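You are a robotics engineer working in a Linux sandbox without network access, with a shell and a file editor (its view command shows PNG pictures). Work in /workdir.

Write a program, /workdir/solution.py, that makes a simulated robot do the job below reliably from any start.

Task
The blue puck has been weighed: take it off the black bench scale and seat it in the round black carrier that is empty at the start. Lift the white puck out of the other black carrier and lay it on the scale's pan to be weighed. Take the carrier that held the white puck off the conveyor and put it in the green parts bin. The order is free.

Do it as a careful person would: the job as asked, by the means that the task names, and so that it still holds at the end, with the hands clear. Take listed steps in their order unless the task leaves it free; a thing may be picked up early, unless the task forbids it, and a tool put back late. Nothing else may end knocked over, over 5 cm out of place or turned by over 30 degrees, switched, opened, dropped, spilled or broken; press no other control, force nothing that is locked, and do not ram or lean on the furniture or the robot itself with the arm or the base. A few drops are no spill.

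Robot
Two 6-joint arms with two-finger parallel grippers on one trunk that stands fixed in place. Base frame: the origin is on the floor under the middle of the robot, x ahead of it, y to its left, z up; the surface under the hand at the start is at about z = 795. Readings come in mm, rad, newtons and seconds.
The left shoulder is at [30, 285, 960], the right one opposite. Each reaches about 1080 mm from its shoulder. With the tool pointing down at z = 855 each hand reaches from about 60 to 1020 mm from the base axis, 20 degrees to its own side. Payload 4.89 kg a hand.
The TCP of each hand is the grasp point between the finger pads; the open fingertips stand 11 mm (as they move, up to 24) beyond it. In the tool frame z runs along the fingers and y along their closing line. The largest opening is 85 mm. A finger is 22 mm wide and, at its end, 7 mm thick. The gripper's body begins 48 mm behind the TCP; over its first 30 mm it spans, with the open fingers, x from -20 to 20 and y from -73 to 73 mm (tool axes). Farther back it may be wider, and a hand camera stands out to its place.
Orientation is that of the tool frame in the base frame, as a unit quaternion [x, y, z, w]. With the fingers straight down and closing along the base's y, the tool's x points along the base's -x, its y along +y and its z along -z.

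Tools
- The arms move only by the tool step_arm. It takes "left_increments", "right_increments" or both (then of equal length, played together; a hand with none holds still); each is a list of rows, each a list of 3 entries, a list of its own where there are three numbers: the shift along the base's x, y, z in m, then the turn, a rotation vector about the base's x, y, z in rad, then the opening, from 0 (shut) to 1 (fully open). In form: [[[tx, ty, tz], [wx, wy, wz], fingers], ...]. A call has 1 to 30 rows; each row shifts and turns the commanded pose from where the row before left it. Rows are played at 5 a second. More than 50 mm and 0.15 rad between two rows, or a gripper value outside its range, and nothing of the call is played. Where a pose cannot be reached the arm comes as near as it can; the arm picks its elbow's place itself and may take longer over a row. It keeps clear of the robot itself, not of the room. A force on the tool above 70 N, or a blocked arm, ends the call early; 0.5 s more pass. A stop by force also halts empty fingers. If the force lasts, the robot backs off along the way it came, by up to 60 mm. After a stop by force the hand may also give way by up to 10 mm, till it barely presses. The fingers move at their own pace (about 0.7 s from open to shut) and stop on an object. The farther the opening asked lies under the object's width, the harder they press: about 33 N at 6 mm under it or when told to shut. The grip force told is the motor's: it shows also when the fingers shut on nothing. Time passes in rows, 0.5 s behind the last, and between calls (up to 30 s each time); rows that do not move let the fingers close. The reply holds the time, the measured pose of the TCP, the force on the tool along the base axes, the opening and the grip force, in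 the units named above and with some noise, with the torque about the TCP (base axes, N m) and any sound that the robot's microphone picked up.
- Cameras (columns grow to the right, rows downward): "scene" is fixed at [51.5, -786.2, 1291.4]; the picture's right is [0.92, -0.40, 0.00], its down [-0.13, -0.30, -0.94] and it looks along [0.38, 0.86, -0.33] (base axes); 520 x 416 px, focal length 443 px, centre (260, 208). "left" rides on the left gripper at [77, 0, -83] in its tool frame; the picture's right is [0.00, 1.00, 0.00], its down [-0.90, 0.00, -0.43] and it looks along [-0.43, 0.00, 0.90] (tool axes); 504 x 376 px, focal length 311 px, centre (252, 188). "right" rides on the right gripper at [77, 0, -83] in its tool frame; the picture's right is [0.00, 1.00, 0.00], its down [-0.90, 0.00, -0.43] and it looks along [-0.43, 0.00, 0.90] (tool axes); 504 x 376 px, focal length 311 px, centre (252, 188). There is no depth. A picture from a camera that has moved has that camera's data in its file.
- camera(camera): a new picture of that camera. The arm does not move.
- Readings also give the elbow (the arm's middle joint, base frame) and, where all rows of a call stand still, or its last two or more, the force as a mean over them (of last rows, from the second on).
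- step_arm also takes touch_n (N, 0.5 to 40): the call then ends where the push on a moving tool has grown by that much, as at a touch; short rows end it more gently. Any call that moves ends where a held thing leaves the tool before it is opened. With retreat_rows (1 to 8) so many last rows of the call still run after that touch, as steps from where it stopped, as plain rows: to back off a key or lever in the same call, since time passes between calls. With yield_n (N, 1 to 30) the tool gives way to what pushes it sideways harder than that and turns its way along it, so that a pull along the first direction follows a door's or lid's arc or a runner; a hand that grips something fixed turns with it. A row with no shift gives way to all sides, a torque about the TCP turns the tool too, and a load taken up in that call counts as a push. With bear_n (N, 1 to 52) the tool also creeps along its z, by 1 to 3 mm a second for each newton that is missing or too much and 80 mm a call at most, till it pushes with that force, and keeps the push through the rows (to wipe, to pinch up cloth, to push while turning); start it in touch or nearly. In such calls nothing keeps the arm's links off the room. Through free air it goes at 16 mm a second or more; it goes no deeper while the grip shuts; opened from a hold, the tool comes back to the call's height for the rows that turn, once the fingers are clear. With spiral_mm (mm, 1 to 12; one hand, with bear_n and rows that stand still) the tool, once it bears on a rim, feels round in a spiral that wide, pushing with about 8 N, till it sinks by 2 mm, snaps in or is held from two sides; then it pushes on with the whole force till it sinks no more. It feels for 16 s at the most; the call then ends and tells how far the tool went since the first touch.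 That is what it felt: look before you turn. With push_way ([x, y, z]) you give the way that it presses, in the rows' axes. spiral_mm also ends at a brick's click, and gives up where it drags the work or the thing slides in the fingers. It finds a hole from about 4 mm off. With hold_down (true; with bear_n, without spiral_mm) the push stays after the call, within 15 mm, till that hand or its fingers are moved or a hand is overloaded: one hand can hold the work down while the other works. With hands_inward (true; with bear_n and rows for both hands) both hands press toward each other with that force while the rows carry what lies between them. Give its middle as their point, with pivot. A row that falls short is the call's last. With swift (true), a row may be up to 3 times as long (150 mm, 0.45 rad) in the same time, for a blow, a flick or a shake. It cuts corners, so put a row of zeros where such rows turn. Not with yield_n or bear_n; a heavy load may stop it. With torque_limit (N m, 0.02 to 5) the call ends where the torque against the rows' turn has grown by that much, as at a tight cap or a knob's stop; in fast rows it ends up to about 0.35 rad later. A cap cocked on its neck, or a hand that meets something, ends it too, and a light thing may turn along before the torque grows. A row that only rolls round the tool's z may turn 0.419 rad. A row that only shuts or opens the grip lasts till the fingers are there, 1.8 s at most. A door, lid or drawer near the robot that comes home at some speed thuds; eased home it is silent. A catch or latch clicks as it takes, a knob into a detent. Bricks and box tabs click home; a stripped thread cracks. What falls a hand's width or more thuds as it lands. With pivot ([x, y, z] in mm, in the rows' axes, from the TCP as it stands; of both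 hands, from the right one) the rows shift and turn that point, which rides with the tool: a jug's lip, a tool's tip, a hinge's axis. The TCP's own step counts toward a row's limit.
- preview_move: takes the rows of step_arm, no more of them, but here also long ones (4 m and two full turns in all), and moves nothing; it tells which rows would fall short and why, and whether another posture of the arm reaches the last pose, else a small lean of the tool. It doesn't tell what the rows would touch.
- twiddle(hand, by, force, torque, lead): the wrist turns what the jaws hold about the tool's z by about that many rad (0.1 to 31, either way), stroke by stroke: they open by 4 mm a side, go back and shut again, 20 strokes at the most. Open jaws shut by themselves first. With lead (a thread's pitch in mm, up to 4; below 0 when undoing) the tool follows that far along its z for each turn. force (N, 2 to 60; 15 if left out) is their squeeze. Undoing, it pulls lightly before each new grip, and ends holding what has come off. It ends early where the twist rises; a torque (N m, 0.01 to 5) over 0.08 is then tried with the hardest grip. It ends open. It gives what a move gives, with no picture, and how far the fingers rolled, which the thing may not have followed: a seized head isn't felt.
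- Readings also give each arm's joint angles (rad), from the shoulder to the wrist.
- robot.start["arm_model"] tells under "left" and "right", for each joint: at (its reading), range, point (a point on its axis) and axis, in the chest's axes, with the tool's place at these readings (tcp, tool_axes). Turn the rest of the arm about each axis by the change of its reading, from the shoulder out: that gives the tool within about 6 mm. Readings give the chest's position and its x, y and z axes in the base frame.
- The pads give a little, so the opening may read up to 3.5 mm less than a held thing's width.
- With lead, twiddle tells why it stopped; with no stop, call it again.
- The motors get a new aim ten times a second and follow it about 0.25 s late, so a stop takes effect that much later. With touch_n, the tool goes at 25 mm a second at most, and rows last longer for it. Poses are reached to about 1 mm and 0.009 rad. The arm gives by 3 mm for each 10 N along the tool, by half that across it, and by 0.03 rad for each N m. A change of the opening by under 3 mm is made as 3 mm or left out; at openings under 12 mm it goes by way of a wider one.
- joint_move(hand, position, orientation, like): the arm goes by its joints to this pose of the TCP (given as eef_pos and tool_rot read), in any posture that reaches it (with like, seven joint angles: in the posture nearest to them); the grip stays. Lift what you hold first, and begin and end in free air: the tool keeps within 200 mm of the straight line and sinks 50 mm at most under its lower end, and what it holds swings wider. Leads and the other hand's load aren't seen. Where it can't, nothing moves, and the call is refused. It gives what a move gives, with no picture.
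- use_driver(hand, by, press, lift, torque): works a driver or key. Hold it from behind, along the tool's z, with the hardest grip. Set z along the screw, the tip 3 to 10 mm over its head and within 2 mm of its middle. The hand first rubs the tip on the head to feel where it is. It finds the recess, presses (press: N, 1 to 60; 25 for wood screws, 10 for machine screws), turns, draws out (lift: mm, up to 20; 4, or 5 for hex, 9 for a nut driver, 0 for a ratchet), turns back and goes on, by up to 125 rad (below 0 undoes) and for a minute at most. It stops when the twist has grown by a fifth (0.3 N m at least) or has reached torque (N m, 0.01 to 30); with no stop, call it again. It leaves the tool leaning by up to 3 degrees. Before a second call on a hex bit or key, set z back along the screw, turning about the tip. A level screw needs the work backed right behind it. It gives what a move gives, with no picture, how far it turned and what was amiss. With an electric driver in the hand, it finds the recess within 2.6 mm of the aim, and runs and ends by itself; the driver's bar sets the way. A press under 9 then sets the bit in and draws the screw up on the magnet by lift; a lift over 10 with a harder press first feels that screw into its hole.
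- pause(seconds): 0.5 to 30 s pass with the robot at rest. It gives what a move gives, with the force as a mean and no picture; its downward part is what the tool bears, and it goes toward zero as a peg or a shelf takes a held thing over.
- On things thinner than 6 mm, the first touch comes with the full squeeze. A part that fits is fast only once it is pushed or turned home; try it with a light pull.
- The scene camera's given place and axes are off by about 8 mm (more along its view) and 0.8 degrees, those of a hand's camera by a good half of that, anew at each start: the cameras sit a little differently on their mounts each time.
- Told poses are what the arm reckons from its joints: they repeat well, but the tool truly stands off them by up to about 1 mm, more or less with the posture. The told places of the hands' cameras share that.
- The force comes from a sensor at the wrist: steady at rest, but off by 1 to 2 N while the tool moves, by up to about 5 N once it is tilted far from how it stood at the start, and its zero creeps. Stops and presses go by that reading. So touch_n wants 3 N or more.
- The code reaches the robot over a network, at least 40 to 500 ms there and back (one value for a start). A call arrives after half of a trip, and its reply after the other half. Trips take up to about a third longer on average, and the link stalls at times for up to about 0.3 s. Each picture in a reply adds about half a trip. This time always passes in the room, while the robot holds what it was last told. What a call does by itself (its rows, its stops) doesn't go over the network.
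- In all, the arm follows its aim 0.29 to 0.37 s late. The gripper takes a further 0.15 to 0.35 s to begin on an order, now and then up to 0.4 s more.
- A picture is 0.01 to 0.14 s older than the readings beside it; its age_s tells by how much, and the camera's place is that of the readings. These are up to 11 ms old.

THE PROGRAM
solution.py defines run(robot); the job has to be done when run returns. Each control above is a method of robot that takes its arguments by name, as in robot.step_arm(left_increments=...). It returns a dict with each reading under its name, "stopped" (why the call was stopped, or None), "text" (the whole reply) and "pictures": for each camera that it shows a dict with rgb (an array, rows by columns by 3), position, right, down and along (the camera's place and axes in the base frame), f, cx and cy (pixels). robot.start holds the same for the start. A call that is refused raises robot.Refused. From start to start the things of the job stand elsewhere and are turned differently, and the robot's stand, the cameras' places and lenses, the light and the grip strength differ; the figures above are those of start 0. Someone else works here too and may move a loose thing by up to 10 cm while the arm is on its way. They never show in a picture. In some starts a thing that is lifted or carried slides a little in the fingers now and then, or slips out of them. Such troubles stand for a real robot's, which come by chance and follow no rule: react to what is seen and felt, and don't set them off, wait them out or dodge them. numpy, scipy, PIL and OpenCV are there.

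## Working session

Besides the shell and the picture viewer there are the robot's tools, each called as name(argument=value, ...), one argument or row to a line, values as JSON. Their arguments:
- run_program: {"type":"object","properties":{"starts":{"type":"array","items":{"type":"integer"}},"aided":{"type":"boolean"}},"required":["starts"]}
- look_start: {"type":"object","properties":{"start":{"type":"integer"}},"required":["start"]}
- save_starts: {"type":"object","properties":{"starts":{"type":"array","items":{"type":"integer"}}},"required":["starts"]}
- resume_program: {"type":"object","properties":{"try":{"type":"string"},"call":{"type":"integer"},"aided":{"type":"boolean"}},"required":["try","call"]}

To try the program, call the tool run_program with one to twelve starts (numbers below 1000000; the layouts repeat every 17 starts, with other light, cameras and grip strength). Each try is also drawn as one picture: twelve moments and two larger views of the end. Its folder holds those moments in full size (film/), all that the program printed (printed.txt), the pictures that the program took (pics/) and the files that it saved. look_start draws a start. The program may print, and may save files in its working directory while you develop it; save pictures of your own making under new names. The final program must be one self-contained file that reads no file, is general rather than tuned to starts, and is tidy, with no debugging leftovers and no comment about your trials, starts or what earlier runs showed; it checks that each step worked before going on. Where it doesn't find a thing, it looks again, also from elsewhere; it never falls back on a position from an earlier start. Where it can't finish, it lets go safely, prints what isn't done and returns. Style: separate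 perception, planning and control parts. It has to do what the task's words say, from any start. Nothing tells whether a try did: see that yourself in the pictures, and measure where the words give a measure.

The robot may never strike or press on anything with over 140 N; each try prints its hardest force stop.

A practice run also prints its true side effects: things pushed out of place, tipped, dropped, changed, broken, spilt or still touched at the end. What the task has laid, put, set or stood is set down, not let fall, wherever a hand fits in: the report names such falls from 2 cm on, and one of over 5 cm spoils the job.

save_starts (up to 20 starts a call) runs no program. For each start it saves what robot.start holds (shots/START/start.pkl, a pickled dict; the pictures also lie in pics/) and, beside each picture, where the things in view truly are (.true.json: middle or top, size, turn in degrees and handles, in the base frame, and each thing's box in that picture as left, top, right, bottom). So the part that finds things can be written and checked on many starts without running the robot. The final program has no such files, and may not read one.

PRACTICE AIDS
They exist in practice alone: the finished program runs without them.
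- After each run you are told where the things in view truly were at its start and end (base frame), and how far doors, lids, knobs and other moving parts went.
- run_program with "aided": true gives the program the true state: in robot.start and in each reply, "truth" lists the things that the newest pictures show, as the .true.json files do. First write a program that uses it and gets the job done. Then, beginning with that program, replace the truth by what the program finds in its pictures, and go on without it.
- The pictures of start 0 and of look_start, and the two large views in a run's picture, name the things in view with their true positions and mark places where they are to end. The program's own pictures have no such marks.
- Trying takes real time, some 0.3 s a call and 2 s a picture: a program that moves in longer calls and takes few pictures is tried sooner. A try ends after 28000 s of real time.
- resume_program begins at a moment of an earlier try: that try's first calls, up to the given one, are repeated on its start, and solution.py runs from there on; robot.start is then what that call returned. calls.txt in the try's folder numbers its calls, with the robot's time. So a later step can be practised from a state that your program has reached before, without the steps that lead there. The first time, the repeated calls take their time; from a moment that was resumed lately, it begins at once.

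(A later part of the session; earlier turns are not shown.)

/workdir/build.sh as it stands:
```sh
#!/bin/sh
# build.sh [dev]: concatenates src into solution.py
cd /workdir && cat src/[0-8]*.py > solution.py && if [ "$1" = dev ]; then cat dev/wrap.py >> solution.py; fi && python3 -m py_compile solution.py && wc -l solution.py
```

```bash
cd /workdir; cat src/3_planning.py src/4_control.py
```

```text
# ======================================================================================
# Planning
# ======================================================================================

HOVER = 34.0             # height over a grasp or a setting place from which the last look is taken
ROUTE_MARGIN, END_MARGIN = 20.0, 5.0
FINGERTIP_RISE = 6.5     # fingertips end this far above a puck's foot, clear of a carrier's rim
PINCH_OPENING, PINCH_RADIUS, RIM_WIDTH = 25.0, 44.0, 12.0
FLANK_GAP = 6.0          # how far short of a carrier's flanks the open fingers come down
AMPLE_ROOM = 110.0       # around a disc's middle, for any grasp
YAWS = np.radians(np.arange(-135, 136, 15))
LEANS = np.radians([0, 12, 20, 30, -15, -30])


def tool_axes(yaw, lean=0.0):
    """Fingers down and closing level; they lean toward the heading yaw, the camera is behind."""
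    return turn(UP * yaw) @ turn([0, -lean, 0]) @ np.diag([-1.0, 1.0, -1.0])


def tool_yaw(pose):
    return float(np.arctan2(-pose.axes[0, 1], pose.axes[1, 1]))


def sweep(start, goal, step=np.inf, turn_step=np.inf, least_count=1):
    """Poses along the straight way to the goal; the wrist does not turn through its far side."""
    yaws = tool_yaw(start), tool_yaw(goal)
    first, last = (turn(-UP * yaw) @ pose.axes for yaw, pose in zip(yaws, (start, goal)))
    tipping, shift = turn_vector(last @ first.T), goal.origin - start.origin
    angle = np.hypot(yaws[1] - yaws[0], np.linalg.norm(tipping))
    count = int(np.ceil(max(np.linalg.norm(shift) / step, angle / turn_step, least_count)))
    return [Pose(start.origin + share * shift,
                 turn(UP * np.interp(share, (0, 1), yaws)) @ turn(share * tipping) @ first)
            for share in np.arange(1, count + 1) / count]


@lru_cache(maxsize=None)
def hand_points(opening):
    """Points that outline the hand, in the tool frame; all but the pads are made a little larger."""
    half, tip = opening / 2, fingertip_reach(opening)
    knuckle = max(66, half + 35)
    boxes = [((-22, 22), (-knuckle, knuckle), (-85, -45)),       # knuckles
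             ((-40, 40), (-40, 40), (-142, -78)),                # body
             ((-50, 50), (-50, 50), (-200, -138)),               # wrist
             ((40, 97), (-17, 17), (-116, -78)),                 # camera
             ((-59, -35), (-24, 24), (-122, -79))]               # connector
    finger = [(PAD_HALF_WIDTH, PAD_THICKNESS, (tip - 15, tip)),
              (12, 15, (tip - 35, tip - 13)),
              (18, 32, (-45, tip - 37))]
    boxes += [((-x, x), (side * half, side * (half + thickness)), zs)
              for side in (-1, 1) for x, thickness, zs in finger]
    return np.vstack([box_edges(*box, spacing=BIN_WALL - 2.5) for box in boxes])


def body_points(opening, load=None):
    """The hand's points together with those of the disc that it holds."""
    hand = hand_points(round(opening))
    return hand if load is None else np.vstack([hand, load.corners])


def clearances(poses, body, obstacles):
    """For each pose and obstacle, the least distance between the body and the obstacle."""
    points = np.array([pose.to_outer(body) for pose in poses])
    return np.column_stack([obstacle.distance(points).min(axis=1) for obstacle in obstacles])


def rank_poses(options, body, obstacles):
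    """Of (pose, cost) options, the poses that touch nothing; cheap and roomy ones first."""
    poses, costs = zip(*options)
    gaps = clearances(poses, body, obstacles)
    costs = np.array(costs) + np.sum(np.clip(1 - gaps / 12, 0, None) ** 2, axis=1) * 4
    return [poses[i] for i in np.argsort(costs, kind="stable") if gaps[i].min() > -1.0]


class Terrain:
    """A floor plan of how high the obstacles stand, as they are and widened by the route margins."""
    CELL, CORNER, SIZE = 2.5, np.array([-400.0, -1200.0]), 960

    def __init__(self, obstacles):
        plan = np.zeros((self.SIZE, self.SIZE), np.float32)
        for corners in sorted((thing.corners for thing in obstacles), key=lambda points: points[:, 2].max()):
            cv2.fillConvexPoly(plan, cv2.convexHull(self.cells(corners)), corners[:, 2].max())
        sizes = [2 * round(margin / self.CELL) + 1 for margin in (0, END_MARGIN, ROUTE_MARGIN)]
        self.plans = np.array([cv2.dilate(plan, cv2.getStructuringElement(cv2.MORPH_ELLIPSE, (size, size)))
                               for size in sizes])

    def cells(self, points):
        return np.round((points[..., :2] - self.CORNER) / self.CELL).astype(np.int32)

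    def height(self, points, plan=0):
        cells = np.clip(self.cells(points), 0, self.SIZE - 1)
        return self.plans[plan, cells[..., 1], cells[..., 0]]

    def safe_heights(self, places, poses, body):
        """For rows of places, the lowest heights at which the body passes, turned as in the poses.

        Close to the first and the last pose it may pass nearer to things, since it has to be there.
        """
        offsets = np.array([body @ pose.axes.T for pose in poses], np.float32)
        from_ends = [np.linalg.norm((places - poses[i].origin)[..., :2], axis=-1) for i in (0, -1)]
        plans = np.where(np.minimum(*from_ends) < 30, 1, 2)
        ground = self.height(places[..., None, :] + offsets, plans[..., None])
        return np.max(ground - offsets[..., 2], axis=-1) + ROUTE_MARGIN


def plan_route(start, goal, body, terrain):
    """Waypoints for an empty hand that rise no higher than the things on the way demand."""
    poses = [start, *sweep(start, goal, 15, 0.15)]
    z = terrain.safe_heights(np.array([pose.origin for pose in poses]), poses, body).max()
    z = max(z, min(start.origin[2], goal.origin[2]))
    return [pose.at_height(z) for pose in (start, goal) if pose.origin[2] < z] + [goal]


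def plan_carries(start, goal, body, load, terrain, loose_things):
    """A few routes for a held disc, with one bend and as low as may be; the safest first.

    A route is the safer the less far the disc would fall from it, above all near other things.
    """
    leg, steps = 20, np.arange(-210, 211, 30)
    poses = [start, *sweep(start, goal, least_count=2 * leg)]
    bends = poses[leg].origin + np.vstack([np.zeros(3), box_corners(steps, steps, [0])])
    places = np.hstack([np.linspace(start.origin, bends, leg, endpoint=False, axis=1),
                        np.linspace(bends, goal.origin, leg + 1, axis=1)])
    rises = np.ceil((terrain.safe_heights(places, poses, body) - goal.origin[2] - 3) / 6) * 6
    rises[:, -1] = np.maximum(rises[:, -1], 0)
    rises[:, 0] = np.maximum(rises[:, 0], min(start.origin[2] - goal.origin[2], 0))
    rises = np.minimum(np.maximum.accumulate(rises, 1), np.maximum.accumulate(rises[:, ::-1], 1)[:, ::-1])
    routes = np.repeat(places, 2, axis=1)
    routes[:, 1:-1, 2] = goal.origin[2] + np.repeat(np.maximum(rises[:, :-1], rises[:, 1:]), 2, axis=1)

    centres = (routes[:, :-1] + routes[:, 1:]) / 2 + poses[leg].axes @ load.centre
    falls = centres[..., 2] - load.kind.height / 2 - terrain.height(centres)
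    gaps = np.min([thing.distance(centres * [1, 1, 0] + UP * TABLE_Z) for thing in loose_things], axis=0)
    risks = 25 + falls + 10 * np.clip(1 - gaps / 60, 0, 1) * np.maximum(falls - 30, 0)
    costs = np.sum(risks * np.linalg.norm(np.diff(routes, axis=1), axis=-1), axis=1)

    def corners(route):
        at_step = abs(np.diff(route[:, 2])) > 0.5
        return [Pose(route[i], poses[i // 2].axes) for i in range(1, len(route) - 1)
                if at_step[i - 1] or at_step[i] or i == 2 * leg] + [goal]

    return [corners(route) for route in routes[[*np.argsort(costs)[:2], 0]]]


def look_pose(target, distance, mount, axes):
    """The tool pose that shows the target in the upper part of the picture, clear of the fingers."""
    return Pose(target - axes @ mount.to_outer(distance * unit(np.array([0, -0.19, 1]))), axes)


def look_poses(target, distance, mount):
    """(pose, cost) options for looking at the target."""
    turns = product(np.radians([0, 45, -45, 90, -90]), np.radians([0, 12, 25, -15]))
    return [(look_pose(target, distance, mount, tool_axes(*angles)), order)
            for order, angles in enumerate(turns)]


def side_poses(target, side, mount):
    """Poses that show the target from the left (side 1) or the right (-1), out of the other arm's way."""
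    return [look_pose(target, distance, mount, tool_axes(-side * yaw, lean))
            for distance, yaw, lean in product((600, 520), (1.57, 1.1), (0.5, 0.35))]


def puck_grasps(puck):
    """(pose, cost) options for taking a puck across its diameter."""
    frame = Pose(puck.top - puck.normal * puck.kind.height, turn_between(UP, puck.normal))
    options = []
    for yaw, lean in product(YAWS, LEANS):
        axes = tool_axes(yaw, lean)
        tip = heading(yaw) * 5 * np.tan(lean) + UP * (FINGERTIP_RISE + 10 * abs(np.sin(lean)))
        tcp = tip - axes[:, 2] * fingertip_reach(2 * puck.kind.radius)
        options.append((frame @ Pose(tcp, axes), abs(yaw) + 0.8 * abs(lean)))
    return options


def rim_pinches(carrier):
    """(pose, cost) options for taking a carrier by its rim, one fingertip on the recess floor."""
    frame = Pose(carrier.top - carrier.normal * RECESS_DEPTH, turn_between(UP, carrier.normal))
    options = []
    for yaw, lean, side in product(YAWS, LEANS, (1, -1)):
        axes = tool_axes(yaw, lean)
        tip = side * PINCH_RADIUS * axes[:, 1] + 9 * (UP * abs(np.sin(lean)) - heading(yaw) * np.sin(lean))
        tcp = tip - axes[:, 2] * fingertip_reach(PINCH_OPENING)
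        options.append((frame @ Pose(tcp, axes), 0.2 * abs(yaw) + 0.5 * side * axes[0, 1] + 5 * abs(lean)))
    return options


def flank_grasps(carrier):
    """(pose, cost) options for a carrier that lies upside down.

    It is wider than the open jaws, so they take it by its flanks, short of its middle.
    """
    frame = Pose(carrier.top - carrier.normal * CARRIER.height, turn_between(UP, carrier.normal))
    short = np.sqrt(CARRIER.radius ** 2 - (FULL_OPENING / 2) ** 2) + PAD_HALF_WIDTH + FLANK_GAP
    height = fingertip_reach(FULL_OPENING) + 1.5
    return [(frame @ Pose(height * UP - short * heading(yaw), tool_axes(yaw)), abs(yaw)) for yaw in YAWS]


@dataclass(frozen=True)
class Grip:
    """A way of holding a disc."""
    grasps: Callable         # where the fingers may come down
    opening: float           # of the fingers before and after the hold
    width: float             # of the part between them
    probe: float = 0.0       # how much deeper they feel for the floor under them
    advance: float = 0.0     # how far they go forward from there before they shut


ACROSS = Grip(puck_grasps, FULL_OPENING, 2 * BLUE_PUCK.radius)
BY_RIM = Grip(rim_pinches, PINCH_OPENING, RIM_WIDTH, probe=4.0)
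BY_FLANKS = Grip(flank_grasps, FULL_OPENING, FULL_OPENING, probe=5.5, advance=FLANK_GAP + 4)


def setting_pose(load, foot, yaw, tipping=(0.0, 0.0)):
    """The tool pose at which the held disc rests over foot, level but for the tipping."""
    axes = turn(UP * yaw) @ turn([*tipping, 0]) @ turn_between(tool_axes(0) @ load.normal, UP) @ tool_axes(0)
    held = load.carried_by(Pose(np.zeros(3), axes))
    return Pose(foot - [held.centre[0], held.centre[1], held.lowest], axes)


def level_settings(load, foot, present_yaw):
    """(pose, cost) options for setting the held disc down level."""
    return [(setting_pose(load, foot, yaw), abs(yaw - present_yaw) + 0.5 * abs(yaw))
            for yaw in (present_yaw, *YAWS)]


def bin_settings(load, bin_frame, present_yaw):
    """(pose, cost) options in the bin; tipping the far edge down lifts the camera over the wall."""
    yaws = (bin_frame.yaw + np.arange(4) * np.pi / 2 + np.pi) % (2 * np.pi) - np.pi
    ahead, leftward = unit((tool_axes(0) @ load.centre)[:2])
    options = []
    for yaw, along, pitch, roll in product(yaws[abs(yaws) < YAWS[-1] + 0.1], (-30, -15, 0, 15, 30),
                                           np.radians([9, 13, 17]), np.radians([0, 4, 8])):
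        foot = bin_frame.to_outer([along, 0, BIN_FLOOR]) + (4 + 4 * ahead) * heading(yaw)
        pose = setting_pose(load, foot, yaw, (-leftward * pitch, ahead * pitch + roll))
        options.append((pose, 0.1 * abs(yaw - present_yaw) + 0.1 * abs(yaw) + 3 * pitch + 4 * roll))
    return options


def room_around(places, obstacles):
    """How far places on the table, which is the first obstacle, lie from all the others."""
    return np.min([obstacle.distance(places + UP * 10) for obstacle in obstacles[1:]], axis=0)


def table_settings(load, present, places, obstacles):
    """(pose, cost) options for putting the held disc aside at one of these places on the table."""
    room = room_around(places, obstacles)
    return [(setting_pose(load, foot, 0.0), flat_distance(foot, present.origin) / 100)
            for foot in places[room > min(load.kind.radius + 25, room.max() - 1)]]


def way_out(disc, places, obstacles):
    """The shift that slides a disc along the table to a much roomier one of the places, or None."""
    foot = np.array([*disc.centre[:2], TABLE_Z])
    room = np.minimum(room_around(np.linspace(foot, places, 20, axis=1), obstacles), AMPLE_ROOM)
    free = np.all(room > np.minimum(room[:, :1] - 1, disc.kind.radius + 4), axis=1)
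    free &= room[:, -1] > room[:, 0] + 20
    if disc.lowest > TABLE_Z + 6 or not free.any():
        return None
    costs = np.linalg.norm(places - foot, axis=1) - 2 * room[:, -1]
    return places[free][np.argmin(costs[free])] - foot


def top_touches(disc, shift):
    """(pose, cost) options for resting the shut fingertips on a disc in order to slide it by shift."""
    options = []
    for yaw, lean, share in product(YAWS, LEANS, (0.3, 0.5, 0.7)):
        axes = tool_axes(yaw, lean)
        lowest_corner = axes @ [PAD_HALF_WIDTH * np.sign(lean), 0, fingertip_reach(0)]
        tcp = disc.top + share * disc.kind.radius * unit(shift) - lowest_corner
        options.append((Pose(tcp, axes), abs(yaw) + abs(lean) + share))
    return options


# ======================================================================================
# Control
# ======================================================================================

FREE_STEP, CARRY_STEP, DRAG_STEP, FEEL_STEP = 45.0, 30.0, 7.0, 3.0      # mm a row
TOUCH_FORCE, DRAG_FORCE = 4.0, 8.0                                      # N


class Setback(Exception):
    """Something did not go as planned; the step may be tried again."""


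class Missed(Setback):
    """The fingers did not get hold of the thing."""


class Slipped(Setback):
    """The held thing has left the fingers."""


class Arm:
    """One arm, with its gripper and camera. load is the held disc, in the tool frame."""

    def __init__(self, robot, name):
        self.robot, self.name = robot, name
        self.side = 1 if name == "left" else -1
        self.load, self.load_name, self.load_width, self.grip = None, None, 0.0, None
        self.opening_asked = FULL_OPENING
        self.take_readings(robot.start)
        picture = robot.start["pictures"][name]
        self.mount = self.told_mount = self.pose.inverse() @ camera_pose(picture)
        self.calibration_views = [View(picture, self.pose, self.told_mount, self.opening)]

    def take_readings(self, reply):
        self.pose = Pose(np.array(reply[f"{self.name}_eef_pos"], float),
                         Rotation.from_quat(reply[f"{self.name}_tool_rot"]).as_matrix())
        self.opening = float(reply[f"{self.name}_opening"])

    def body(self):
        return body_points(self.opening, self.load)

    def rows(self, waypoints, step, turn_step):
        """Rows that lead through the waypoints, each at most step long and turning by turn_step."""
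        poses = [self.pose]
        for waypoint in waypoints:
            poses += sweep(poses[-1], waypoint, step, turn_step)
        return [[((b.origin - a.origin) / 1000).tolist(), turn_vector(b.axes @ a.axes.T).tolist(),
                 self.opening_asked / FULL_OPENING] for a, b in zip(poses, poses[1:])]

    def reaches(self, waypoints):
        try:
            reply = self.robot.preview_move(**{f"{self.name}_increments": self.rows(waypoints, 150, 0.6)})
        except self.robot.Refused:
            return False
        return "every row is in reach" in reply["text"]

    def play(self, rows, **options):
        """Play rows and return why they were stopped, if they were."""
        for first in range(0, len(rows), 30):
            try:
                reply = self.robot.step_arm(**{f"{self.name}_increments": rows[first:first + 30]}, **options)
            except self.robot.Refused as refusal:
                raise Setback(f"a move was refused: {refusal}") from refusal
            self.take_readings(reply)
            stopped = reply["stopped"] or ""
            if self.load is not None and ("left the tool" in stopped or self.opening < self.load_width - 5):
                raise Slipped(f"the {self.load_name} slipped out of the fingers")
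            if stopped:
                break
        return stopped

    def move(self, *waypoints, step=None):
        step = step or (FREE_STEP if self.load is None else CARRY_STEP)
        stopped = self.play(self.rows(waypoints, step, 0.12))
        if stopped or np.linalg.norm(self.pose.origin - waypoints[-1].origin) > 15:
            raise Setback(f"the {self.name} hand did not arrive: {stopped or 'out of reach'}")

    def feel(self, goal, step=FEEL_STEP):
        """Move slowly toward the goal until something is touched; returns whether it was."""
        return bool(self.play(self.rows([goal], step, 0.05), touch_n=TOUCH_FORCE))

    def set_opening(self, opening):
        self.opening_asked = min(opening, FULL_OPENING)
        self.play(self.rows([self.pose], FREE_STEP, 0.12))

    def take(self, name, disc, grip, grasp):
        """Come down to the grasp, shut the fingers, and check that they hold what they should."""
        self.move(grasp.shifted(HOVER * disc.normal))
        self.feel(grasp.shifted(-grip.probe * disc.normal))
        if (self.pose.origin - grasp.origin) @ disc.normal > 2.5:
            raise Missed(f"the fingers met something on their way down to the {name}")
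        if grip.probe:
            self.move(self.pose.shifted(0.5 * UP - grip.advance * self.pose.axes[:, 0]), step=FEEL_STEP)
        self.set_opening(0.0)
        if abs(self.opening - grip.width) > 4.5:
            raise Missed(f"the fingers missed the {name}")
        self.load, self.load_name = disc.carried_by(self.pose.inverse()), name
        self.load_width, self.grip = self.opening, grip

    def drag(self, touch, shift):
        """Rest the fingertips on what lies at this pose, slide it by shift, and lift off."""
        if not self.feel(touch.shifted(-9 * UP)):
            raise Setback("the fingertips found nothing to rest on")
        rows = self.rows([self.pose.shifted(shift)], DRAG_STEP, 0.05)
        self.play(rows, bear_n=DRAG_FORCE, push_way=(-UP).tolist())
        self.move(self.pose.shifted(HOVER * UP))

    def let_go(self, opening):
        """Open the fingers; returns the disc that they held, in the base frame."""
        disc, self.load = self.load.carried_by(self.pose), None
        self.set_opening(opening)
        return disc

    def look(self):
        """A new view. The first ones also calibrate the camera; a held disc is measured anew."""
        picture = self.robot.camera(camera=self.name)["pictures"][self.name]
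        self.pose = camera_pose(picture) @ self.told_mount.inverse()
        if len(self.calibration_views) < 3 and self.opening > FULL_OPENING - 1:
            views = self.calibration_views
            views.append(View(picture, self.pose, self.told_mount, self.opening))
            self.mount = calibrate_mount(views[-1], np.mean([view.brightness for view in views], axis=0))
        view = View(picture, self.pose, self.mount, self.opening)
        if self.load is not None:
            held = fit_held(view, self.load.carried_by(self.pose))
            if held is not None:
                self.load = held.carried_by(self.pose.inverse())
            view.hide_disc(self.load.carried_by(self.pose))
        return view
```

```bash
cd /workdir; cat src/1_perception.py
```

```text
# ======================================================================================
# Perception
# ======================================================================================

def camera_pose(picture):
    axes = np.column_stack([picture["right"], picture["down"], picture["along"]])
    return Pose(np.array(picture["position"], float), Rotation.from_matrix(axes).as_matrix())


class View:
    """A hand camera's picture, with the pose of the tool and the camera's place on it."""

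    def __init__(self, picture, tool, mount, opening):
        self.picture, self.tool, self.opening = picture, tool, opening
        self.camera = tool @ mount
        self.focal = picture["f"]
        self.middle = np.array([picture["cx"], picture["cy"]]) - 0.5
        self.rgb = cv2.GaussianBlur(picture["rgb"].astype(np.float32), (0, 0), 0.7)
        self.hidden = np.zeros(self.rgb.shape[:2], np.uint8)
        tip, half = fingertip_reach(opening), opening / 2
        for side in (-1, 1):
            for xs, ys, zs in (((-12, 12), (half - 1, half + 15), (tip - 39, tip + 1)),
                               ((-19, 19), (half - 2, half + 42), (tip - 62, tip - 38))):
                self.hide(tool.to_outer(box_corners(xs, side * np.array(ys), zs)))

    @cached_property
    def brightness(self):
        return self.rgb.mean(axis=2)

    @cached_property
    def darkness(self):
        return -self.rgb[..., 1]

    @cached_property
    def balanced(self):
        """The colours with the camera's cast taken out, as judged from pale, greyish areas."""
        pixels = self.rgb[::4, ::4].reshape(-1, 3)
        low, high = pixels.min(axis=1), pixels.max(axis=1)
        grey = pixels[(low > 60) & (high < 250) & (high - low < 0.2 * high)]
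        if len(grey) < 200:
            return self.rgb
        return self.rgb / np.median(grey / grey.mean(axis=1, keepdims=True), axis=0)

    @cached_property
    def blueness(self):
        return self.balanced[..., 2] - self.balanced[..., 0]

    @cached_property
    def greenness(self):
        red, green, blue = np.moveaxis(self.balanced, 2, 0)
        return (green - np.maximum(red, blue)) / (green + 15)

    def project(self, points, camera=None):
        seen = (camera or self.camera).to_inner(points)
        return self.middle + self.focal * seen[..., :2] / np.maximum(seen[..., 2:], 5.0)

    def pixels_per_mm(self, point):
        return self.focal / np.linalg.norm(point - self.camera.origin)

    def onto_level(self, pixels, z):
        """Where the rays of these pixels meet the level plane at z."""
        slopes = (np.asarray(pixels, float) - self.middle) / self.focal
        rays = np.concatenate([slopes, np.ones_like(slopes[..., :1])], -1) @ self.camera.axes.T
        depth = (self.camera.origin[2] - z) / np.maximum(-rays[..., 2:], 0.5)
        return self.camera.origin + rays * depth

    def hide(self, points):
        """Mark what lies behind the convex body with these corners as not seen."""
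        cv2.fillConvexPoly(self.hidden, cv2.convexHull(self.project(points).round().astype(np.int32)), 1)

    def hide_disc(self, disc, margin=1.5):
        radius, half = disc.kind.radius + margin, disc.kind.height / 2
        self.hide(np.vstack([disc.circle(radius, half), disc.circle(radius, -half)]))

    def frames(self, pixels):
        rows, columns = self.hidden.shape
        return np.all((pixels >= 2) & (pixels <= [columns - 3, rows - 3]), axis=-1)

    def shows(self, pixels):
        return self.frames(pixels) & (sample(self.hidden, pixels) == 0)

    def level_at(self, channel, points):
        """The median of a channel over those of the points that are in view, or NaN."""
        pixels = self.project(points)
        values = sample(getattr(self, channel), pixels)[self.shows(pixels)]
        return float(np.median(values)) if len(values) else np.nan

    def from_above(self, channel, z, cell):
        """The channel's slopes redrawn on the level plane at z, and each cell's place."""
        rows, columns = self.hidden.shape
        corners = self.onto_level([[0, 0], [columns, 0], [0, rows], [columns, rows]], z)
        low, high = corners.min(axis=0), corners.max(axis=0)
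        xs, ys = np.meshgrid(np.arange(low[0], high[0], cell), np.arange(low[1], high[1], cell))
        places = np.stack([xs, ys, np.full_like(xs, z)], axis=-1)
        pixels = self.project(places)
        blur = 0.4 * cell * self.focal / (self.camera.origin[2] - z)
        image = sample(cv2.GaussianBlur(getattr(self, channel), (0, 0), blur), pixels)
        shown = cv2.erode(self.shows(pixels).astype(np.uint8), np.ones((3, 3), np.uint8))
        return soft_slopes(image, blur=0.8) * shown[..., None], places


def sample(image, pixels):
    grid = np.asarray(pixels, np.float32).reshape(len(pixels), -1, 2)
    values = cv2.remap(image, grid, None, cv2.INTER_LINEAR, borderMode=cv2.BORDER_REPLICATE)
    return values.reshape(np.shape(pixels)[:-1])


def soft_slopes(image, blur):
    """The image's gradient, with all clear edges brought to about the same strength."""
    image = cv2.GaussianBlur(image, (0, 0), blur)
    slopes = np.stack([cv2.Sobel(image, -1, 1, 0), cv2.Sobel(image, -1, 0, 1)], axis=-1) / 8
    return slopes / (np.linalg.norm(slopes, axis=-1, keepdims=True) + 2.0)


def edge_slopes(image, pixels, normals, reach):
    """How steeply the image falls along each normal, at half-pixel offsets within reach."""
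    offsets = np.arange(-reach - 1, reach + 1.01, 0.5)
    lines = pixels[:, None] + offsets[:, None] * normals[:, None]
    sideways = normals[:, None, ::-1] * [1.5, -1.5]
    profile = sum(sample(image, lines + k * sideways) for k in (-1, 0, 1)) / 3
    return offsets[1:-1], profile[:, :-2] - profile[:, 2:]


def steepest(offsets, slopes):
    """The offset and steepness of each line's best edge; nearer edges are preferred."""
    nearness = 1 - 0.4 * (offsets / offsets[-1]) ** 2
    peaks = (slopes[:, 1:-1] >= slopes[:, :-2]) & (slopes[:, 1:-1] >= slopes[:, 2:])
    best = np.argmax(np.where(peaks, (slopes * nearness)[:, 1:-1], 0), axis=1) + 1
    rows = np.arange(len(slopes))
    before, top, after = (slopes[rows, best + k] for k in (-1, 0, 1))
    nudge = np.clip(0.5 * (before - after) / np.minimum(before - 2 * top + after, -1e-6), -0.5, 0.5)
    return offsets[best] + 0.5 * nudge, top * peaks[rows, best - 1]


def fit_edges(image, outline, start, spread, reach):
    """Move a model's outline, by up to about reach pixels, onto the edges in an image.

    outline(values) gives the model's pixels, their outward normals and which of them are in
    view; spread says how far each value may be expected to lie from its start.
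    Returns the values and the share of the outline in view that lies on an edge.
    """
    start, spread = np.asarray(start, float), np.asarray(spread, float)
    values, first = start.copy(), max(4.0, round(reach))
    for reach in (first, first, max(3.0, first // 2), 3.0, 2.0, 2.0):
        pixels, normals, shown = outline(values)
        if shown.sum() < 16:
            return values, 0.0
        moved = [outline(values + step)[0] - pixels for step in np.diag(spread * 1e-3)]
        jacobian = np.column_stack([np.sum(m * normals, axis=1)[shown] * 1e3 for m in moved])
        offsets, steepness = steepest(*edge_slopes(image, pixels[shown], normals[shown], reach))
        clear = np.clip(steepness / max(0.5 * np.median(steepness), 2.0), 0, 1) ** 2
        step = np.zeros(len(values))
        for width in (reach, reach / 2, reach / 4, reach / 4):
            weights = clear / (1 + ((offsets - jacobian @ step) / width) ** 2) ** 2
            step = np.linalg.solve(jacobian.T * weights @ jacobian + np.eye(len(values)),
                                   jacobian.T * weights @ offsets - (values - start) / spread)
        values = values + step * spread
    pixels, normals = pixels[shown], normals[shown]
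    along = edge_slopes(image, pixels, normals[:, ::-1] * [1, -1], 0.0)[1][:, 1]
    on_edge = np.abs(offsets - jacobian @ step) < 1.0
    return values, float(np.mean(on_edge & (steepness > 1.5) & (np.abs(along) < 0.3 * steepness)))


def prism_outline(view, top, bottom):
    """Both face loops of a flat body in the picture; shown are the points that bound it."""
    loops = [view.project(top), view.project(bottom)]
    normals = []
    for loop in loops:
        across = unit(np.roll(loop, -1, axis=0) - np.roll(loop, 1, axis=0))[:, ::-1] * [1, -1]
        normals.append(across * np.sign(np.sum(across * (loop - loop.mean(axis=0)))))
    top_bounds = np.sum((loops[0] - loops[1]) * normals[0], axis=1) >= 0
    pixels = np.vstack(loops)
    return pixels, np.vstack(normals), np.concatenate([top_bounds, ~top_bounds]) & view.shows(pixels)


def match_outline(slopes, points, normals):
    """For each cell, how well the slopes around it fall outward across this outline."""
    size = int(np.abs(points).max()) + 2
    kernel = np.zeros((2 * size + 1, 2 * size + 1, 2), np.float32)
    cells = np.round(points).astype(int) + size
    np.add.at(kernel, (cells[:, 1], cells[:, 0]), -normals / len(points))
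    return sum(cv2.filter2D(slopes[..., k], -1, kernel[..., k], borderType=cv2.BORDER_CONSTANT)
               for k in (0, 1))


# ---- The camera's true place on the hand ----------------------------------------------

# Edges of an open finger pad, from the middle of its inner tip edge (tool axes, y outward):
# one end, the other end, and the way in which the picture gets darker.
PAD_EDGES = np.array([
    [(-10.9, 0, -33), (-10.9, 0, -6), (1, 0, 0)],
    [(-6, 0, -0.3), (6, 0, -0.3), (0, 0, -1)],
    [(11, 1.45, -35), (11, 1.45, -6), (0, -1, 0)],
    [(11, 6.6, -35), (11, 6.6, -18), (0, 1, 0)],
    [(11, 2.5, -37.8), (11, 6, -37.8), (0, 0, -1)],
    [(11, 0.5, -3.7), (11, 5, -3.7), (0, 0, -1)],
    [(8, 0, -37.7), (-8, 0, -37.7), (0, 0, -1)],
    [(7, 2.5, -37.8), (7, 6, -37.8), (-1, 0, 0)]])


def calibrate_mount(view, brightness):
    """The camera's place on the tool at which the open finger pads match their picture."""
    told = view.tool.inverse() @ view.camera
    points = np.linspace(PAD_EDGES[:, 0], PAD_EDGES[:, 1], 10, axis=1)
    points = points + [0, view.opening / 2, fingertip_reach(view.opening)]
    points, darker = (np.concatenate([part, part * [1, -1, 1]]) for part in (points, PAD_EDGES[:, 2:]))

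    def mount_at(values):
        return Pose(told.origin + values[:3], turn(values[3:]) @ told.axes)

    def outline(values):
        pixels, beside = (view.project(part, mount_at(values)) for part in (points, points + darker))
        across = unit(pixels[:, -1:] - pixels[:, :1])[..., ::-1] * [1, -1]
        normals = across * np.sign(np.sum(across * (beside - pixels), axis=-1, keepdims=True))
        return pixels.reshape(-1, 2), normals.reshape(-1, 2), view.frames(pixels).ravel()

    slopes = soft_slopes(brightness, blur=2.0)
    shifts = box_corners(*[np.arange(-18, 18.1, 1.5)] * 3)
    pixels = view.project(points.reshape(-1, 3)[::2] - shifts[:, None], told)
    normals = outline(np.zeros(6))[1][::2]
    scores = -sum(sample(slopes[..., k], pixels) * view.frames(pixels) @ normals[:, k] for k in (0, 1))
    values, _ = fit_edges(brightness, outline, [*shifts[np.argmax(scores)], 0, 0, 0],
                          [5, 5, 5, 0.002, 0.002, 0.002], reach=5)
    return mount_at(values)


# ---- Pucks and carriers ---------------------------------------------------------------

def disc_outline(view, disc, sunk=0.0):
    """The disc's outline, without the lowest part of its wall up to the height sunk."""
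    radius, half = disc.kind.radius - 0.2, disc.kind.height / 2 - 0.5
    return prism_outline(view, disc.circle(radius, half), disc.circle(radius, min(sunk - half, half)))


def fit_disc(view, guess, slack, tilt_slack=0.003, height_slack=15.0, sunk=0.0):
    """Fit a disc that lies within about slack of the guess to its outline in the picture.

    A glossy or shaded wall may blend with the ground; then the outline of the top fits better.
    """
    def disc_at(values):
        return replace(guess, centre=values[:3], normal=turn([*values[3:], 0]) @ guess.normal)

    def fit(sunk):
        values, support = fit_edges(getattr(view, guess.kind.channel),
                                    lambda values: disc_outline(view, disc_at(values), sunk),
                                    [*guess.centre, 0, 0], [15, 15, height_slack, tilt_slack, tilt_slack],
                                    slack * view.pixels_per_mm(guess.centre))
        return replace(disc_at(values), support=support)

    whole = fit(sunk)
    if whole.support > 0.93:
        return whole
    top = fit(guess.kind.height)
    return top if top.support > whole.support + 0.06 else whole


def fit_lying(view, guess, slack):
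    """Fit a disc as lying level, unless it fits clearly better leaning."""
    level = fit_disc(view, replace(guess, normal=UP), slack)
    if level.support > 0.9 and guess.tilt < 0.02:
        return level
    leaning = fit_disc(view, guess if guess.tilt > 0.02 else level, slack, tilt_slack=0.3)
    return leaning if leaning.support > level.support + 0.12 else level


def fit_on_table(view, guess, slack):
    """Fit a disc that is known to lie flat on the table."""
    centre = view.onto_level(view.project(guess.centre), TABLE_Z + guess.kind.height / 2)
    return fit_disc(view, replace(guess, centre=centre, normal=UP), slack, height_slack=0.1)


def fit_held(view, expected):
    """The disc between the fingers, which may have slid from where it is expected; or None."""
    best = fit_disc(view, expected, slack=4)
    for sink, sideways in product((5, 10, 0, 15), (0, -6, 6)):
        if best.support > 0.8:
            break
        guess = replace(expected, centre=expected.centre - sink * UP + sideways * view.tool.axes[:, 0])
        best = max(best, fit_disc(view, guess, slack=5, tilt_slack=0.15), key=lambda disc: disc.support)
    return best if best.support > 0.6 else None


def circle_guesses(view, kind, lowest, highest):
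    """Places between two heights where a level circle of the kind's size shows, best first."""
    normals = np.array([heading(a)[:2] for a in np.linspace(0, 2 * np.pi, 200, endpoint=False)])
    cell, found = kind.radius / 12, []
    camera_z = view.camera.origin[2]
    z = lowest + kind.height / 2
    while z < min(highest + kind.height, camera_z - 70):
        slopes, places = view.from_above(kind.channel, z, cell)
        score = match_outline(slopes, normals * kind.radius / cell, normals)
        peaks = (score >= cv2.dilate(score, np.ones((9, 9), np.uint8))) & (score > 0.27)
        found += zip(score[peaks], places[peaks])
        z += 0.05 * (camera_z - z)
    guesses = []
    for _, place in sorted(found, key=lambda item: -item[0]):
        ray = unit(place - view.camera.origin)
        if all(np.linalg.norm(np.cross(other - view.camera.origin, ray)) > 12 for other in guesses):
            guesses.append(place)
    return guesses[:8]


def looks_like(view, disc):
    """Whether the disc's top has the colour of its kind."""
    radius, half = disc.kind.radius, disc.kind.height / 2
    if disc.kind is CARRIER:
        rim = disc.circle(radius - 4, half)
        around = view.level_at("darkness", disc.circle(radius + 12, -half))
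        return view.level_at("darkness", rim) > 0.8 * around and view.level_at("greenness", rim) < 0.15
    face = np.vstack([disc.circle(radius * share, half) for share in (0.2, 0.5, 0.8)])
    brightness = view.level_at("brightness", face)
    blue = view.level_at("blueness", face) / (brightness + 10)
    if disc.kind is BLUE_PUCK:
        return blue > 0.4
    patchy = any(view.level_at("brightness", part) < 0.6 * brightness for part in np.split(face, 36))
    return abs(blue) < 0.15 and brightness > np.median(view.brightness) and not patchy


def is_convincing(view, disc, least_shown):
    share_shown = disc_outline(view, disc)[2].sum() / 72
    return disc.support > 0.72 and disc.support * share_shown > least_shown and looks_like(view, disc)


def find_discs(view, kind, lowest, highest):
    """All discs of a kind that lie between two heights in the picture, the surest first."""
    discs = []
    for place in circle_guesses(view, kind, lowest, highest):
        disc = fit_lying(view, Disc(kind, place, UP), slack=7)
        margin = 6 + 0.04 * (view.camera.origin[2] - disc.centre[2])
        if is_convincing(view, disc, least_shown=0.45) and lowest - margin < disc.lowest < highest + margin:
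            discs.append(disc)
    discs.sort(key=lambda disc: -disc.support)
    return [disc for i, disc in enumerate(discs)
            if all(flat_distance(disc.centre, other.centre) > kind.radius for other in discs[:i])]


# ---- The scale ------------------------------------------------------------------------

def rectangle(length, width, count):
    """Points along a rectangle's sides, short of its corners, and their outward normals."""
    outward = np.repeat([heading(side * np.pi / 2) for side in range(4)], count, axis=0)
    along = np.cross(UP, outward) * np.tile(np.linspace(-0.8, 0.8, count), 4)[:, None]
    return (outward + along) * [length / 2, width / 2, 0], outward


def find_scale(view):
    """The frame of a dark slab with a pale display near its -x end, or None."""
    rim, rim_normals = rectangle(SCALE_LENGTH - 1.5, SCALE_WIDTH - 1, 24)
    display, display_normals = rectangle(*DISPLAY_SIZE, 12)
    display = display - [DISPLAY_OFFSET, 0, 0]
    cell, matches = 5.0, []
    slopes, places = view.from_above("darkness", TABLE_Z + SCALE_HEIGHT, cell)
    for yaw in np.radians(np.arange(0, 360, 4)):
        axes = turn(UP * yaw)[:2]
        score = match_outline(slopes, np.vstack([rim, display]) @ axes.T / cell,
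                              np.vstack([rim_normals, -display_normals]) @ axes.T)
        matches.append((score.max(), *places.reshape(-1, 3)[np.argmax(score)][:2], yaw))

    def outline(values):
        top = on_table(*values).shifted(UP * SCALE_HEIGHT)
        body = prism_outline(view, top.to_outer(rim - UP), top.to_outer(rim - 11 * UP))
        pixels, normals, shown = prism_outline(view, *[top.to_outer(display)] * 2)
        return [np.concatenate(pair) for pair in zip(body, (pixels, -normals, shown))]

    score, *start = max(matches)
    values, support = fit_edges(view.darkness, outline, start, [8, 8, 0.05],
                                8 * view.pixels_per_mm(on_table(*start).origin))
    top = on_table(*values).shifted(UP * SCALE_HEIGHT)
    pale = view.level_at("brightness", top.to_outer(0.8 * display - [0.2 * DISPLAY_OFFSET, 0, 0]))
    dark = view.level_at("brightness", top.to_outer(0.8 * rim))
    return on_table(*values) if score > 0.5 and support > 0.5 and pale > 1.6 * dark else None


# ---- The bin --------------------------------------------------------------------------

def bin_slabs():
    """The bin's floor and walls as x, y and z ranges in its own frame; x points to the low wall."""
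    x, y, top = BIN_LENGTH / 2, BIN_WIDTH / 2, BIN_HEIGHT
    return [((-x, x), (-y, y), (0, BIN_FLOOR)),
            ((-x, x), (-y, BIN_WALL - y), (0, top)), ((-x, x), (y - BIN_WALL, y), (0, top)),
            ((-x, BIN_WALL - x), (-y, y), (0, top)), ((x - BIN_WALL, x), (-y, y), (0, BIN_FRONT_HEIGHT))]


def find_bin(view, expected=None):
    """The frame in which the bin best covers the picture's large green patch, or None."""
    contours = cv2.findContours((view.greenness > 0.14).astype(np.uint8), cv2.RETR_EXTERNAL,
                                cv2.CHAIN_APPROX_NONE)[0]
    patch = max(contours, key=cv2.contourArea, default=None)
    if patch is None or cv2.contourArea(patch) < 4000:
        return None
    seen = view.hidden == 0
    green = cv2.drawContours(np.zeros_like(view.hidden), [patch], -1, 1, -1).astype(bool) & seen
    corners = np.array([box_corners(*slab) for slab in bin_slabs()])

    def mismatch(values):
        drawn = np.zeros_like(view.hidden)
        for slab in view.project(on_table(*values).to_outer(corners)):
            cv2.fillConvexPoly(drawn, cv2.convexHull((slab * 8).astype(np.int32)), 1, shift=3)
        return np.count_nonzero((drawn.view(bool) & seen) ^ green) / green.sum()

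    def settle(start, rounds):
        simplex = np.vstack([start, start + np.diag([15, 15, 0.12])])
        return minimize(mismatch, start, method="Nelder-Mead",
                        options={"initial_simplex": simplex, "maxfev": rounds})

    if expected is not None and mismatch([*expected.origin[:2], expected.yaw]) < 0.03:
        return expected
    x, y, _ = view.onto_level(patch[:, 0], TABLE_Z + 0.8 * BIN_HEIGHT).mean(axis=0)
    rough = sorted((settle(np.array([x, y, yaw]), 40) for yaw in np.arange(12) * np.pi / 6),
                   key=lambda fit: fit.fun)
    best = min((settle(fit.x, 100) for fit in rough[:3]), key=lambda fit: fit.fun)
    return on_table(*best.x) if best.fun < 0.2 else None


def shows_black_in_bin(view, frame):
    """Whether something black, lying in whatever way, covers part of the bin's floor."""
    xs, ys = (np.arange(15 - size / 2, size / 2 - 15, 2) for size in (BIN_LENGTH, BIN_WIDTH))
    pixels = view.project(frame.to_outer(box_corners(xs, ys, [BIN_FLOOR])))
    brightness, greenness = sample(view.brightness, pixels), sample(view.greenness, pixels)
    return np.mean(view.shows(pixels) & (greenness < 0.07) & (brightness < np.median(brightness))) > 0.03
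```

```bash
cd /workdir; cat dev/slips.py; cat dev/wrap.py; cat dev/res.sh; cat dev/sum.py; ls runs | sed 's/_start.*//' | uniq -c | tr '\n' ' '
```

```text
import sys,glob,re
for p in sys.argv[1:]:
  for d in sorted(glob.glob('/workdir/runs/'+p+'_*')):
    try: L=open(d+'/log.txt').read().split('\n')
    except: continue
    for i,l in enumerate(L):
        if 'slipped out' in l:
            j=max(k for k in range(i) if re.match(r'\d+ t',L[k])); m=re.match(r'\d+ t(\S+) (\w+) (\d+) .*?(\[.*?\])',L[j]); row=re.search(r'row (\d+)',L[j])
            g=max(k for k in range(j) if re.match(r'\d+ t',L[k]) and re.search(r' o (85|84|25|24|26)\.',L[k]))
            tg=float(re.match(r'\d+ t(\S+)',L[g+1]).group(1)); 
            pic=next((x for x in L[i:] if ' PIC ' in x),'')
            what='K' if 'carrier' in l else 'puck'
            print(d.split('/')[-1],i,l.split()[3][:5],f'dt {float(m.group(1))-tg:.1f} row {row and row.group(1)}/{m.group(3)}',m.group(4),'->',' '.join(re.findall(r'\b(?:'+what+(r'|bin' if what=='K' else '')+r')\[[^]]*\][-\d.]*',pic)).replace(', ',','))


# ---- development wrapper ----
import pickle as _pk, time as _tm, traceback as _tb, sys as _sys
_log = open('log.txt', 'w')
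def _L(*a): _log.write(' '.join(str(x) for x in a) + '\n'); _log.flush()
_print = print
def print(*a): _print(*a); _L('PRINT', *a)
def _r(x, n=0): return np.round(x, n).tolist() if n else np.round(x).astype(int).tolist()
def _d(t):
    if t is None: return None
    if isinstance(t, Disc): return f'{_r(t.centre,1)} tilt {np.degrees(t.tilt):.0f} sup {t.support:.2f}'
    return f'{_r(t.origin,1)} yaw {np.degrees(t.yaw):.1f}'
class _Proxy:
    def __init__(s, r): s._r = r; s.start = r.start; s.Refused = r.Refused; s.n = 0; s.calls = 0; s.truth = []; s.t = 0
    def resumed(s):
        s.start = dict(s._r.pause(seconds=0.5)); s.start['pictures'] = {h: s._r.camera(camera=h)['pictures'][h] for h in ('left', 'right')}; return s
    def __getattr__(s, name):
        f = getattr(s._r, name)
        def g(**k):
            s.calls += 1
            try: rep = f(**k)
            except Exception as e: _L(s.calls, name, 'EXC', e); raise
            s.t = rep.get('time', s.t)
            h = 'left' if 'left_increments' in k else 'right'
            if name == 'camera':
                s.truth = rep.get('truth', [])
            elif name == 'preview_move':
                if 'every row is in reach' not in rep['text']: _L(s.calls, 'preview', h, rep['text'][:150].replace('\n', ' '))
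            elif name == 'step_arm':
                for h in ('left', 'right'):
                    if h + '_increments' not in k: continue
                    R = Rotation.from_quat(rep[h + '_tool_rot']).as_matrix()
                    _L(s.calls, f't{s.t}', h, len(k[h + '_increments']), {a: b for a, b in k.items() if 'incr' not in a} or '', rep[h + '_eef_pos'], 'yaw', _r(np.degrees(tool_yaw(Pose(0, R)))), 'tip', _r(np.degrees(np.arccos(min(1, -R[2, 2])))), 'F', rep[h + '_wrist_force'], 'o', rep[h + '_opening'], (rep['stopped'] or '')[:80])
            else: _L(s.calls, name, k, (rep.get('stopped') or '')[:80])
            return rep
        return g
_look = Arm.look
def _look2(s):
    v = _look(s); P = s.robot
    _pk.dump(dict(picture=v.picture, tool=(v.tool.origin, v.tool.axes), mount=(s.mount.origin, s.mount.axes), opening=v.opening, truth=P.truth, hand=s.name, hidden=np.packbits(v.hidden)), open(f'v{P.n:03d}.pkl', 'wb'))
    _L(P.calls, 'PIC', P.n, s.name, _r(s.pose.origin, 1), ('held ' + _d(s.load)) if s.load is not None else '', '|', ' '.join(f"{t['name'].replace('puck carrier','K').replace('parts bin','bin').replace('bench scale','S')}{_r(t.get('centre', t.get('top')))}{t.get('tilt') or ''}" for t in P.truth if t['name'] in ('puck', 'puck carrier', 'carrier', 'parts bin', 'bench scale')))
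    P.n += 1
    return v
Arm.look = _look2
_spot = Room.spot
def _spot2(s, v, name):
    t = _tm.process_time(); ok = _spot(s, v, name); _L('   spot', name, _d(s.things[name]) if ok else None, f'{_tm.process_time()-t:.1f}s'); return ok
Room.spot = _spot2
_run = run
def run(robot):
    try: _run(_Proxy(robot))
    except Exception: print(_tb.format_exc()[-900:])
#!/bin/sh
# res.sh Wx Wy < body : dev build whose run resumes with a known conveyor anchor; body uses job, room
cd /workdir; ./build.sh dev >/dev/null
printf '\n\ndef run(robot):\n  try:\n    job = Job(_Proxy(robot).resumed()); room = job.room; room.conveyor = on_table(%s, %s, 0)\n' $1 $2 >> solution.py
sed 's/^/    /' >> solution.py
printf '  except Exception: print(_tb.format_exc()[-900:])\n' >> solution.py
python3 -m py_compile solution.py
import sys,glob,re
for d in sorted(glob.glob('/workdir/runs/'+sys.argv[1]+'_*')):
    L=open(d+'/log.txt').read().split('\n'); print('==',d.split('/')[-1],len(L))
    for i,l in enumerate(L):
        if l.startswith('PRINT') or 'EXC' in l or 'left the tool' in l or (l.startswith('   spot') and 'None' in l) or ('stopped' in l and 'changed by' not in l): print('  ',i,re.sub(r'\.0\b','',l)[:150])
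      1 002       1 003       3 004       8 005       1 006       1 007       8 008       1 009       1 010       1 011       1 012       1 013       1 014       1 015       1 016       1 017       3 018      12 019       1 020       1 021       1 022       1 023      12 024       1 025      12 026       4 027      12 028       1 029       6 030 
```

```bash
cd /workdir; python3 dev/slips.py 008 018 019 024 026 028 | grep -v ' blue\| white' | cut -c1-170; echo; python3 dev/slips.py 008 018 019 024 026 028 | wc -l
```

```text
008_start0 96 conve dt 1.3 row 3/3 [758.4, 92.7, 1012.9] -> K[795,113,952]
008_start1 118 conve dt 1.4 row 3/3 [808.2, 190.7, 1013.7] -> K[846,212,952] K[451,-213,801]
008_start3 100 conve dt 1.3 row 3/3 [807.7, 186.7, 1013.2] -> K[846,166,952] K[483,-320,801] bin[488,154,857]
008_start8 113 conve dt 14.6 row 4/4 [473.9, 176.4, 840.3] -> K[483,147,805] bin[470,171,857] K[576,-272,801]
008_start9 102 conve dt 13.4 row 27/30 [375.8, 294.0, 880.3] -> K[402,279,805] bin[384,289,857] K[523,-397,801]
019_start12 92 conve dt 1.4 row 2/2 [856.8, 91.4, 997.7] -> K[894,112,952] K[504,-365,801]
019_start18 91 conve dt 17.4 row 1/1 [489.9, 325.2, 842.4] -> K[471,296,805] bin[486,321,857] K[451,-211,801]
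019_start20 111 conve dt 16.1 row 1/1 [499.3, 117.6, 846.2] -> K[492,146,805] bin[488,154,857] K[483,-320,801]
019_start22 134 conve dt 6.3 row 13/25 [815.0, 341.3, 1008.6] -> K[898,368,952] K[688,-290,801] bin[485,375,857]
024_start30 86 conve dt 5.3 row 4/19 [804.6, 241.5, 1002.8] -> K[878,218,952] K[640,-208,801]
026_start45 107 conve dt 5.7 row 7/27 [725.8, 246.5, 1001.4] -> 
028_start49 93 conve dt 6.4 row 9/21 [674.7, 81.6, 1002.7] -> 
028_start50 87 conve dt 6.1 row 6/28 [738.3, 174.6, 1001.9] -> 
028_start50 108 conve dt 10.5 row 29/29 [310.4, 106.3, 1002.2] -> 
028_start56 109 conve dt 15.8 row 30/30 [491.0, 380.1, 853.0] -> 

35
```

```bash
cd /workdir; ./build.sh dev
```

```text
1561 solution.py
```

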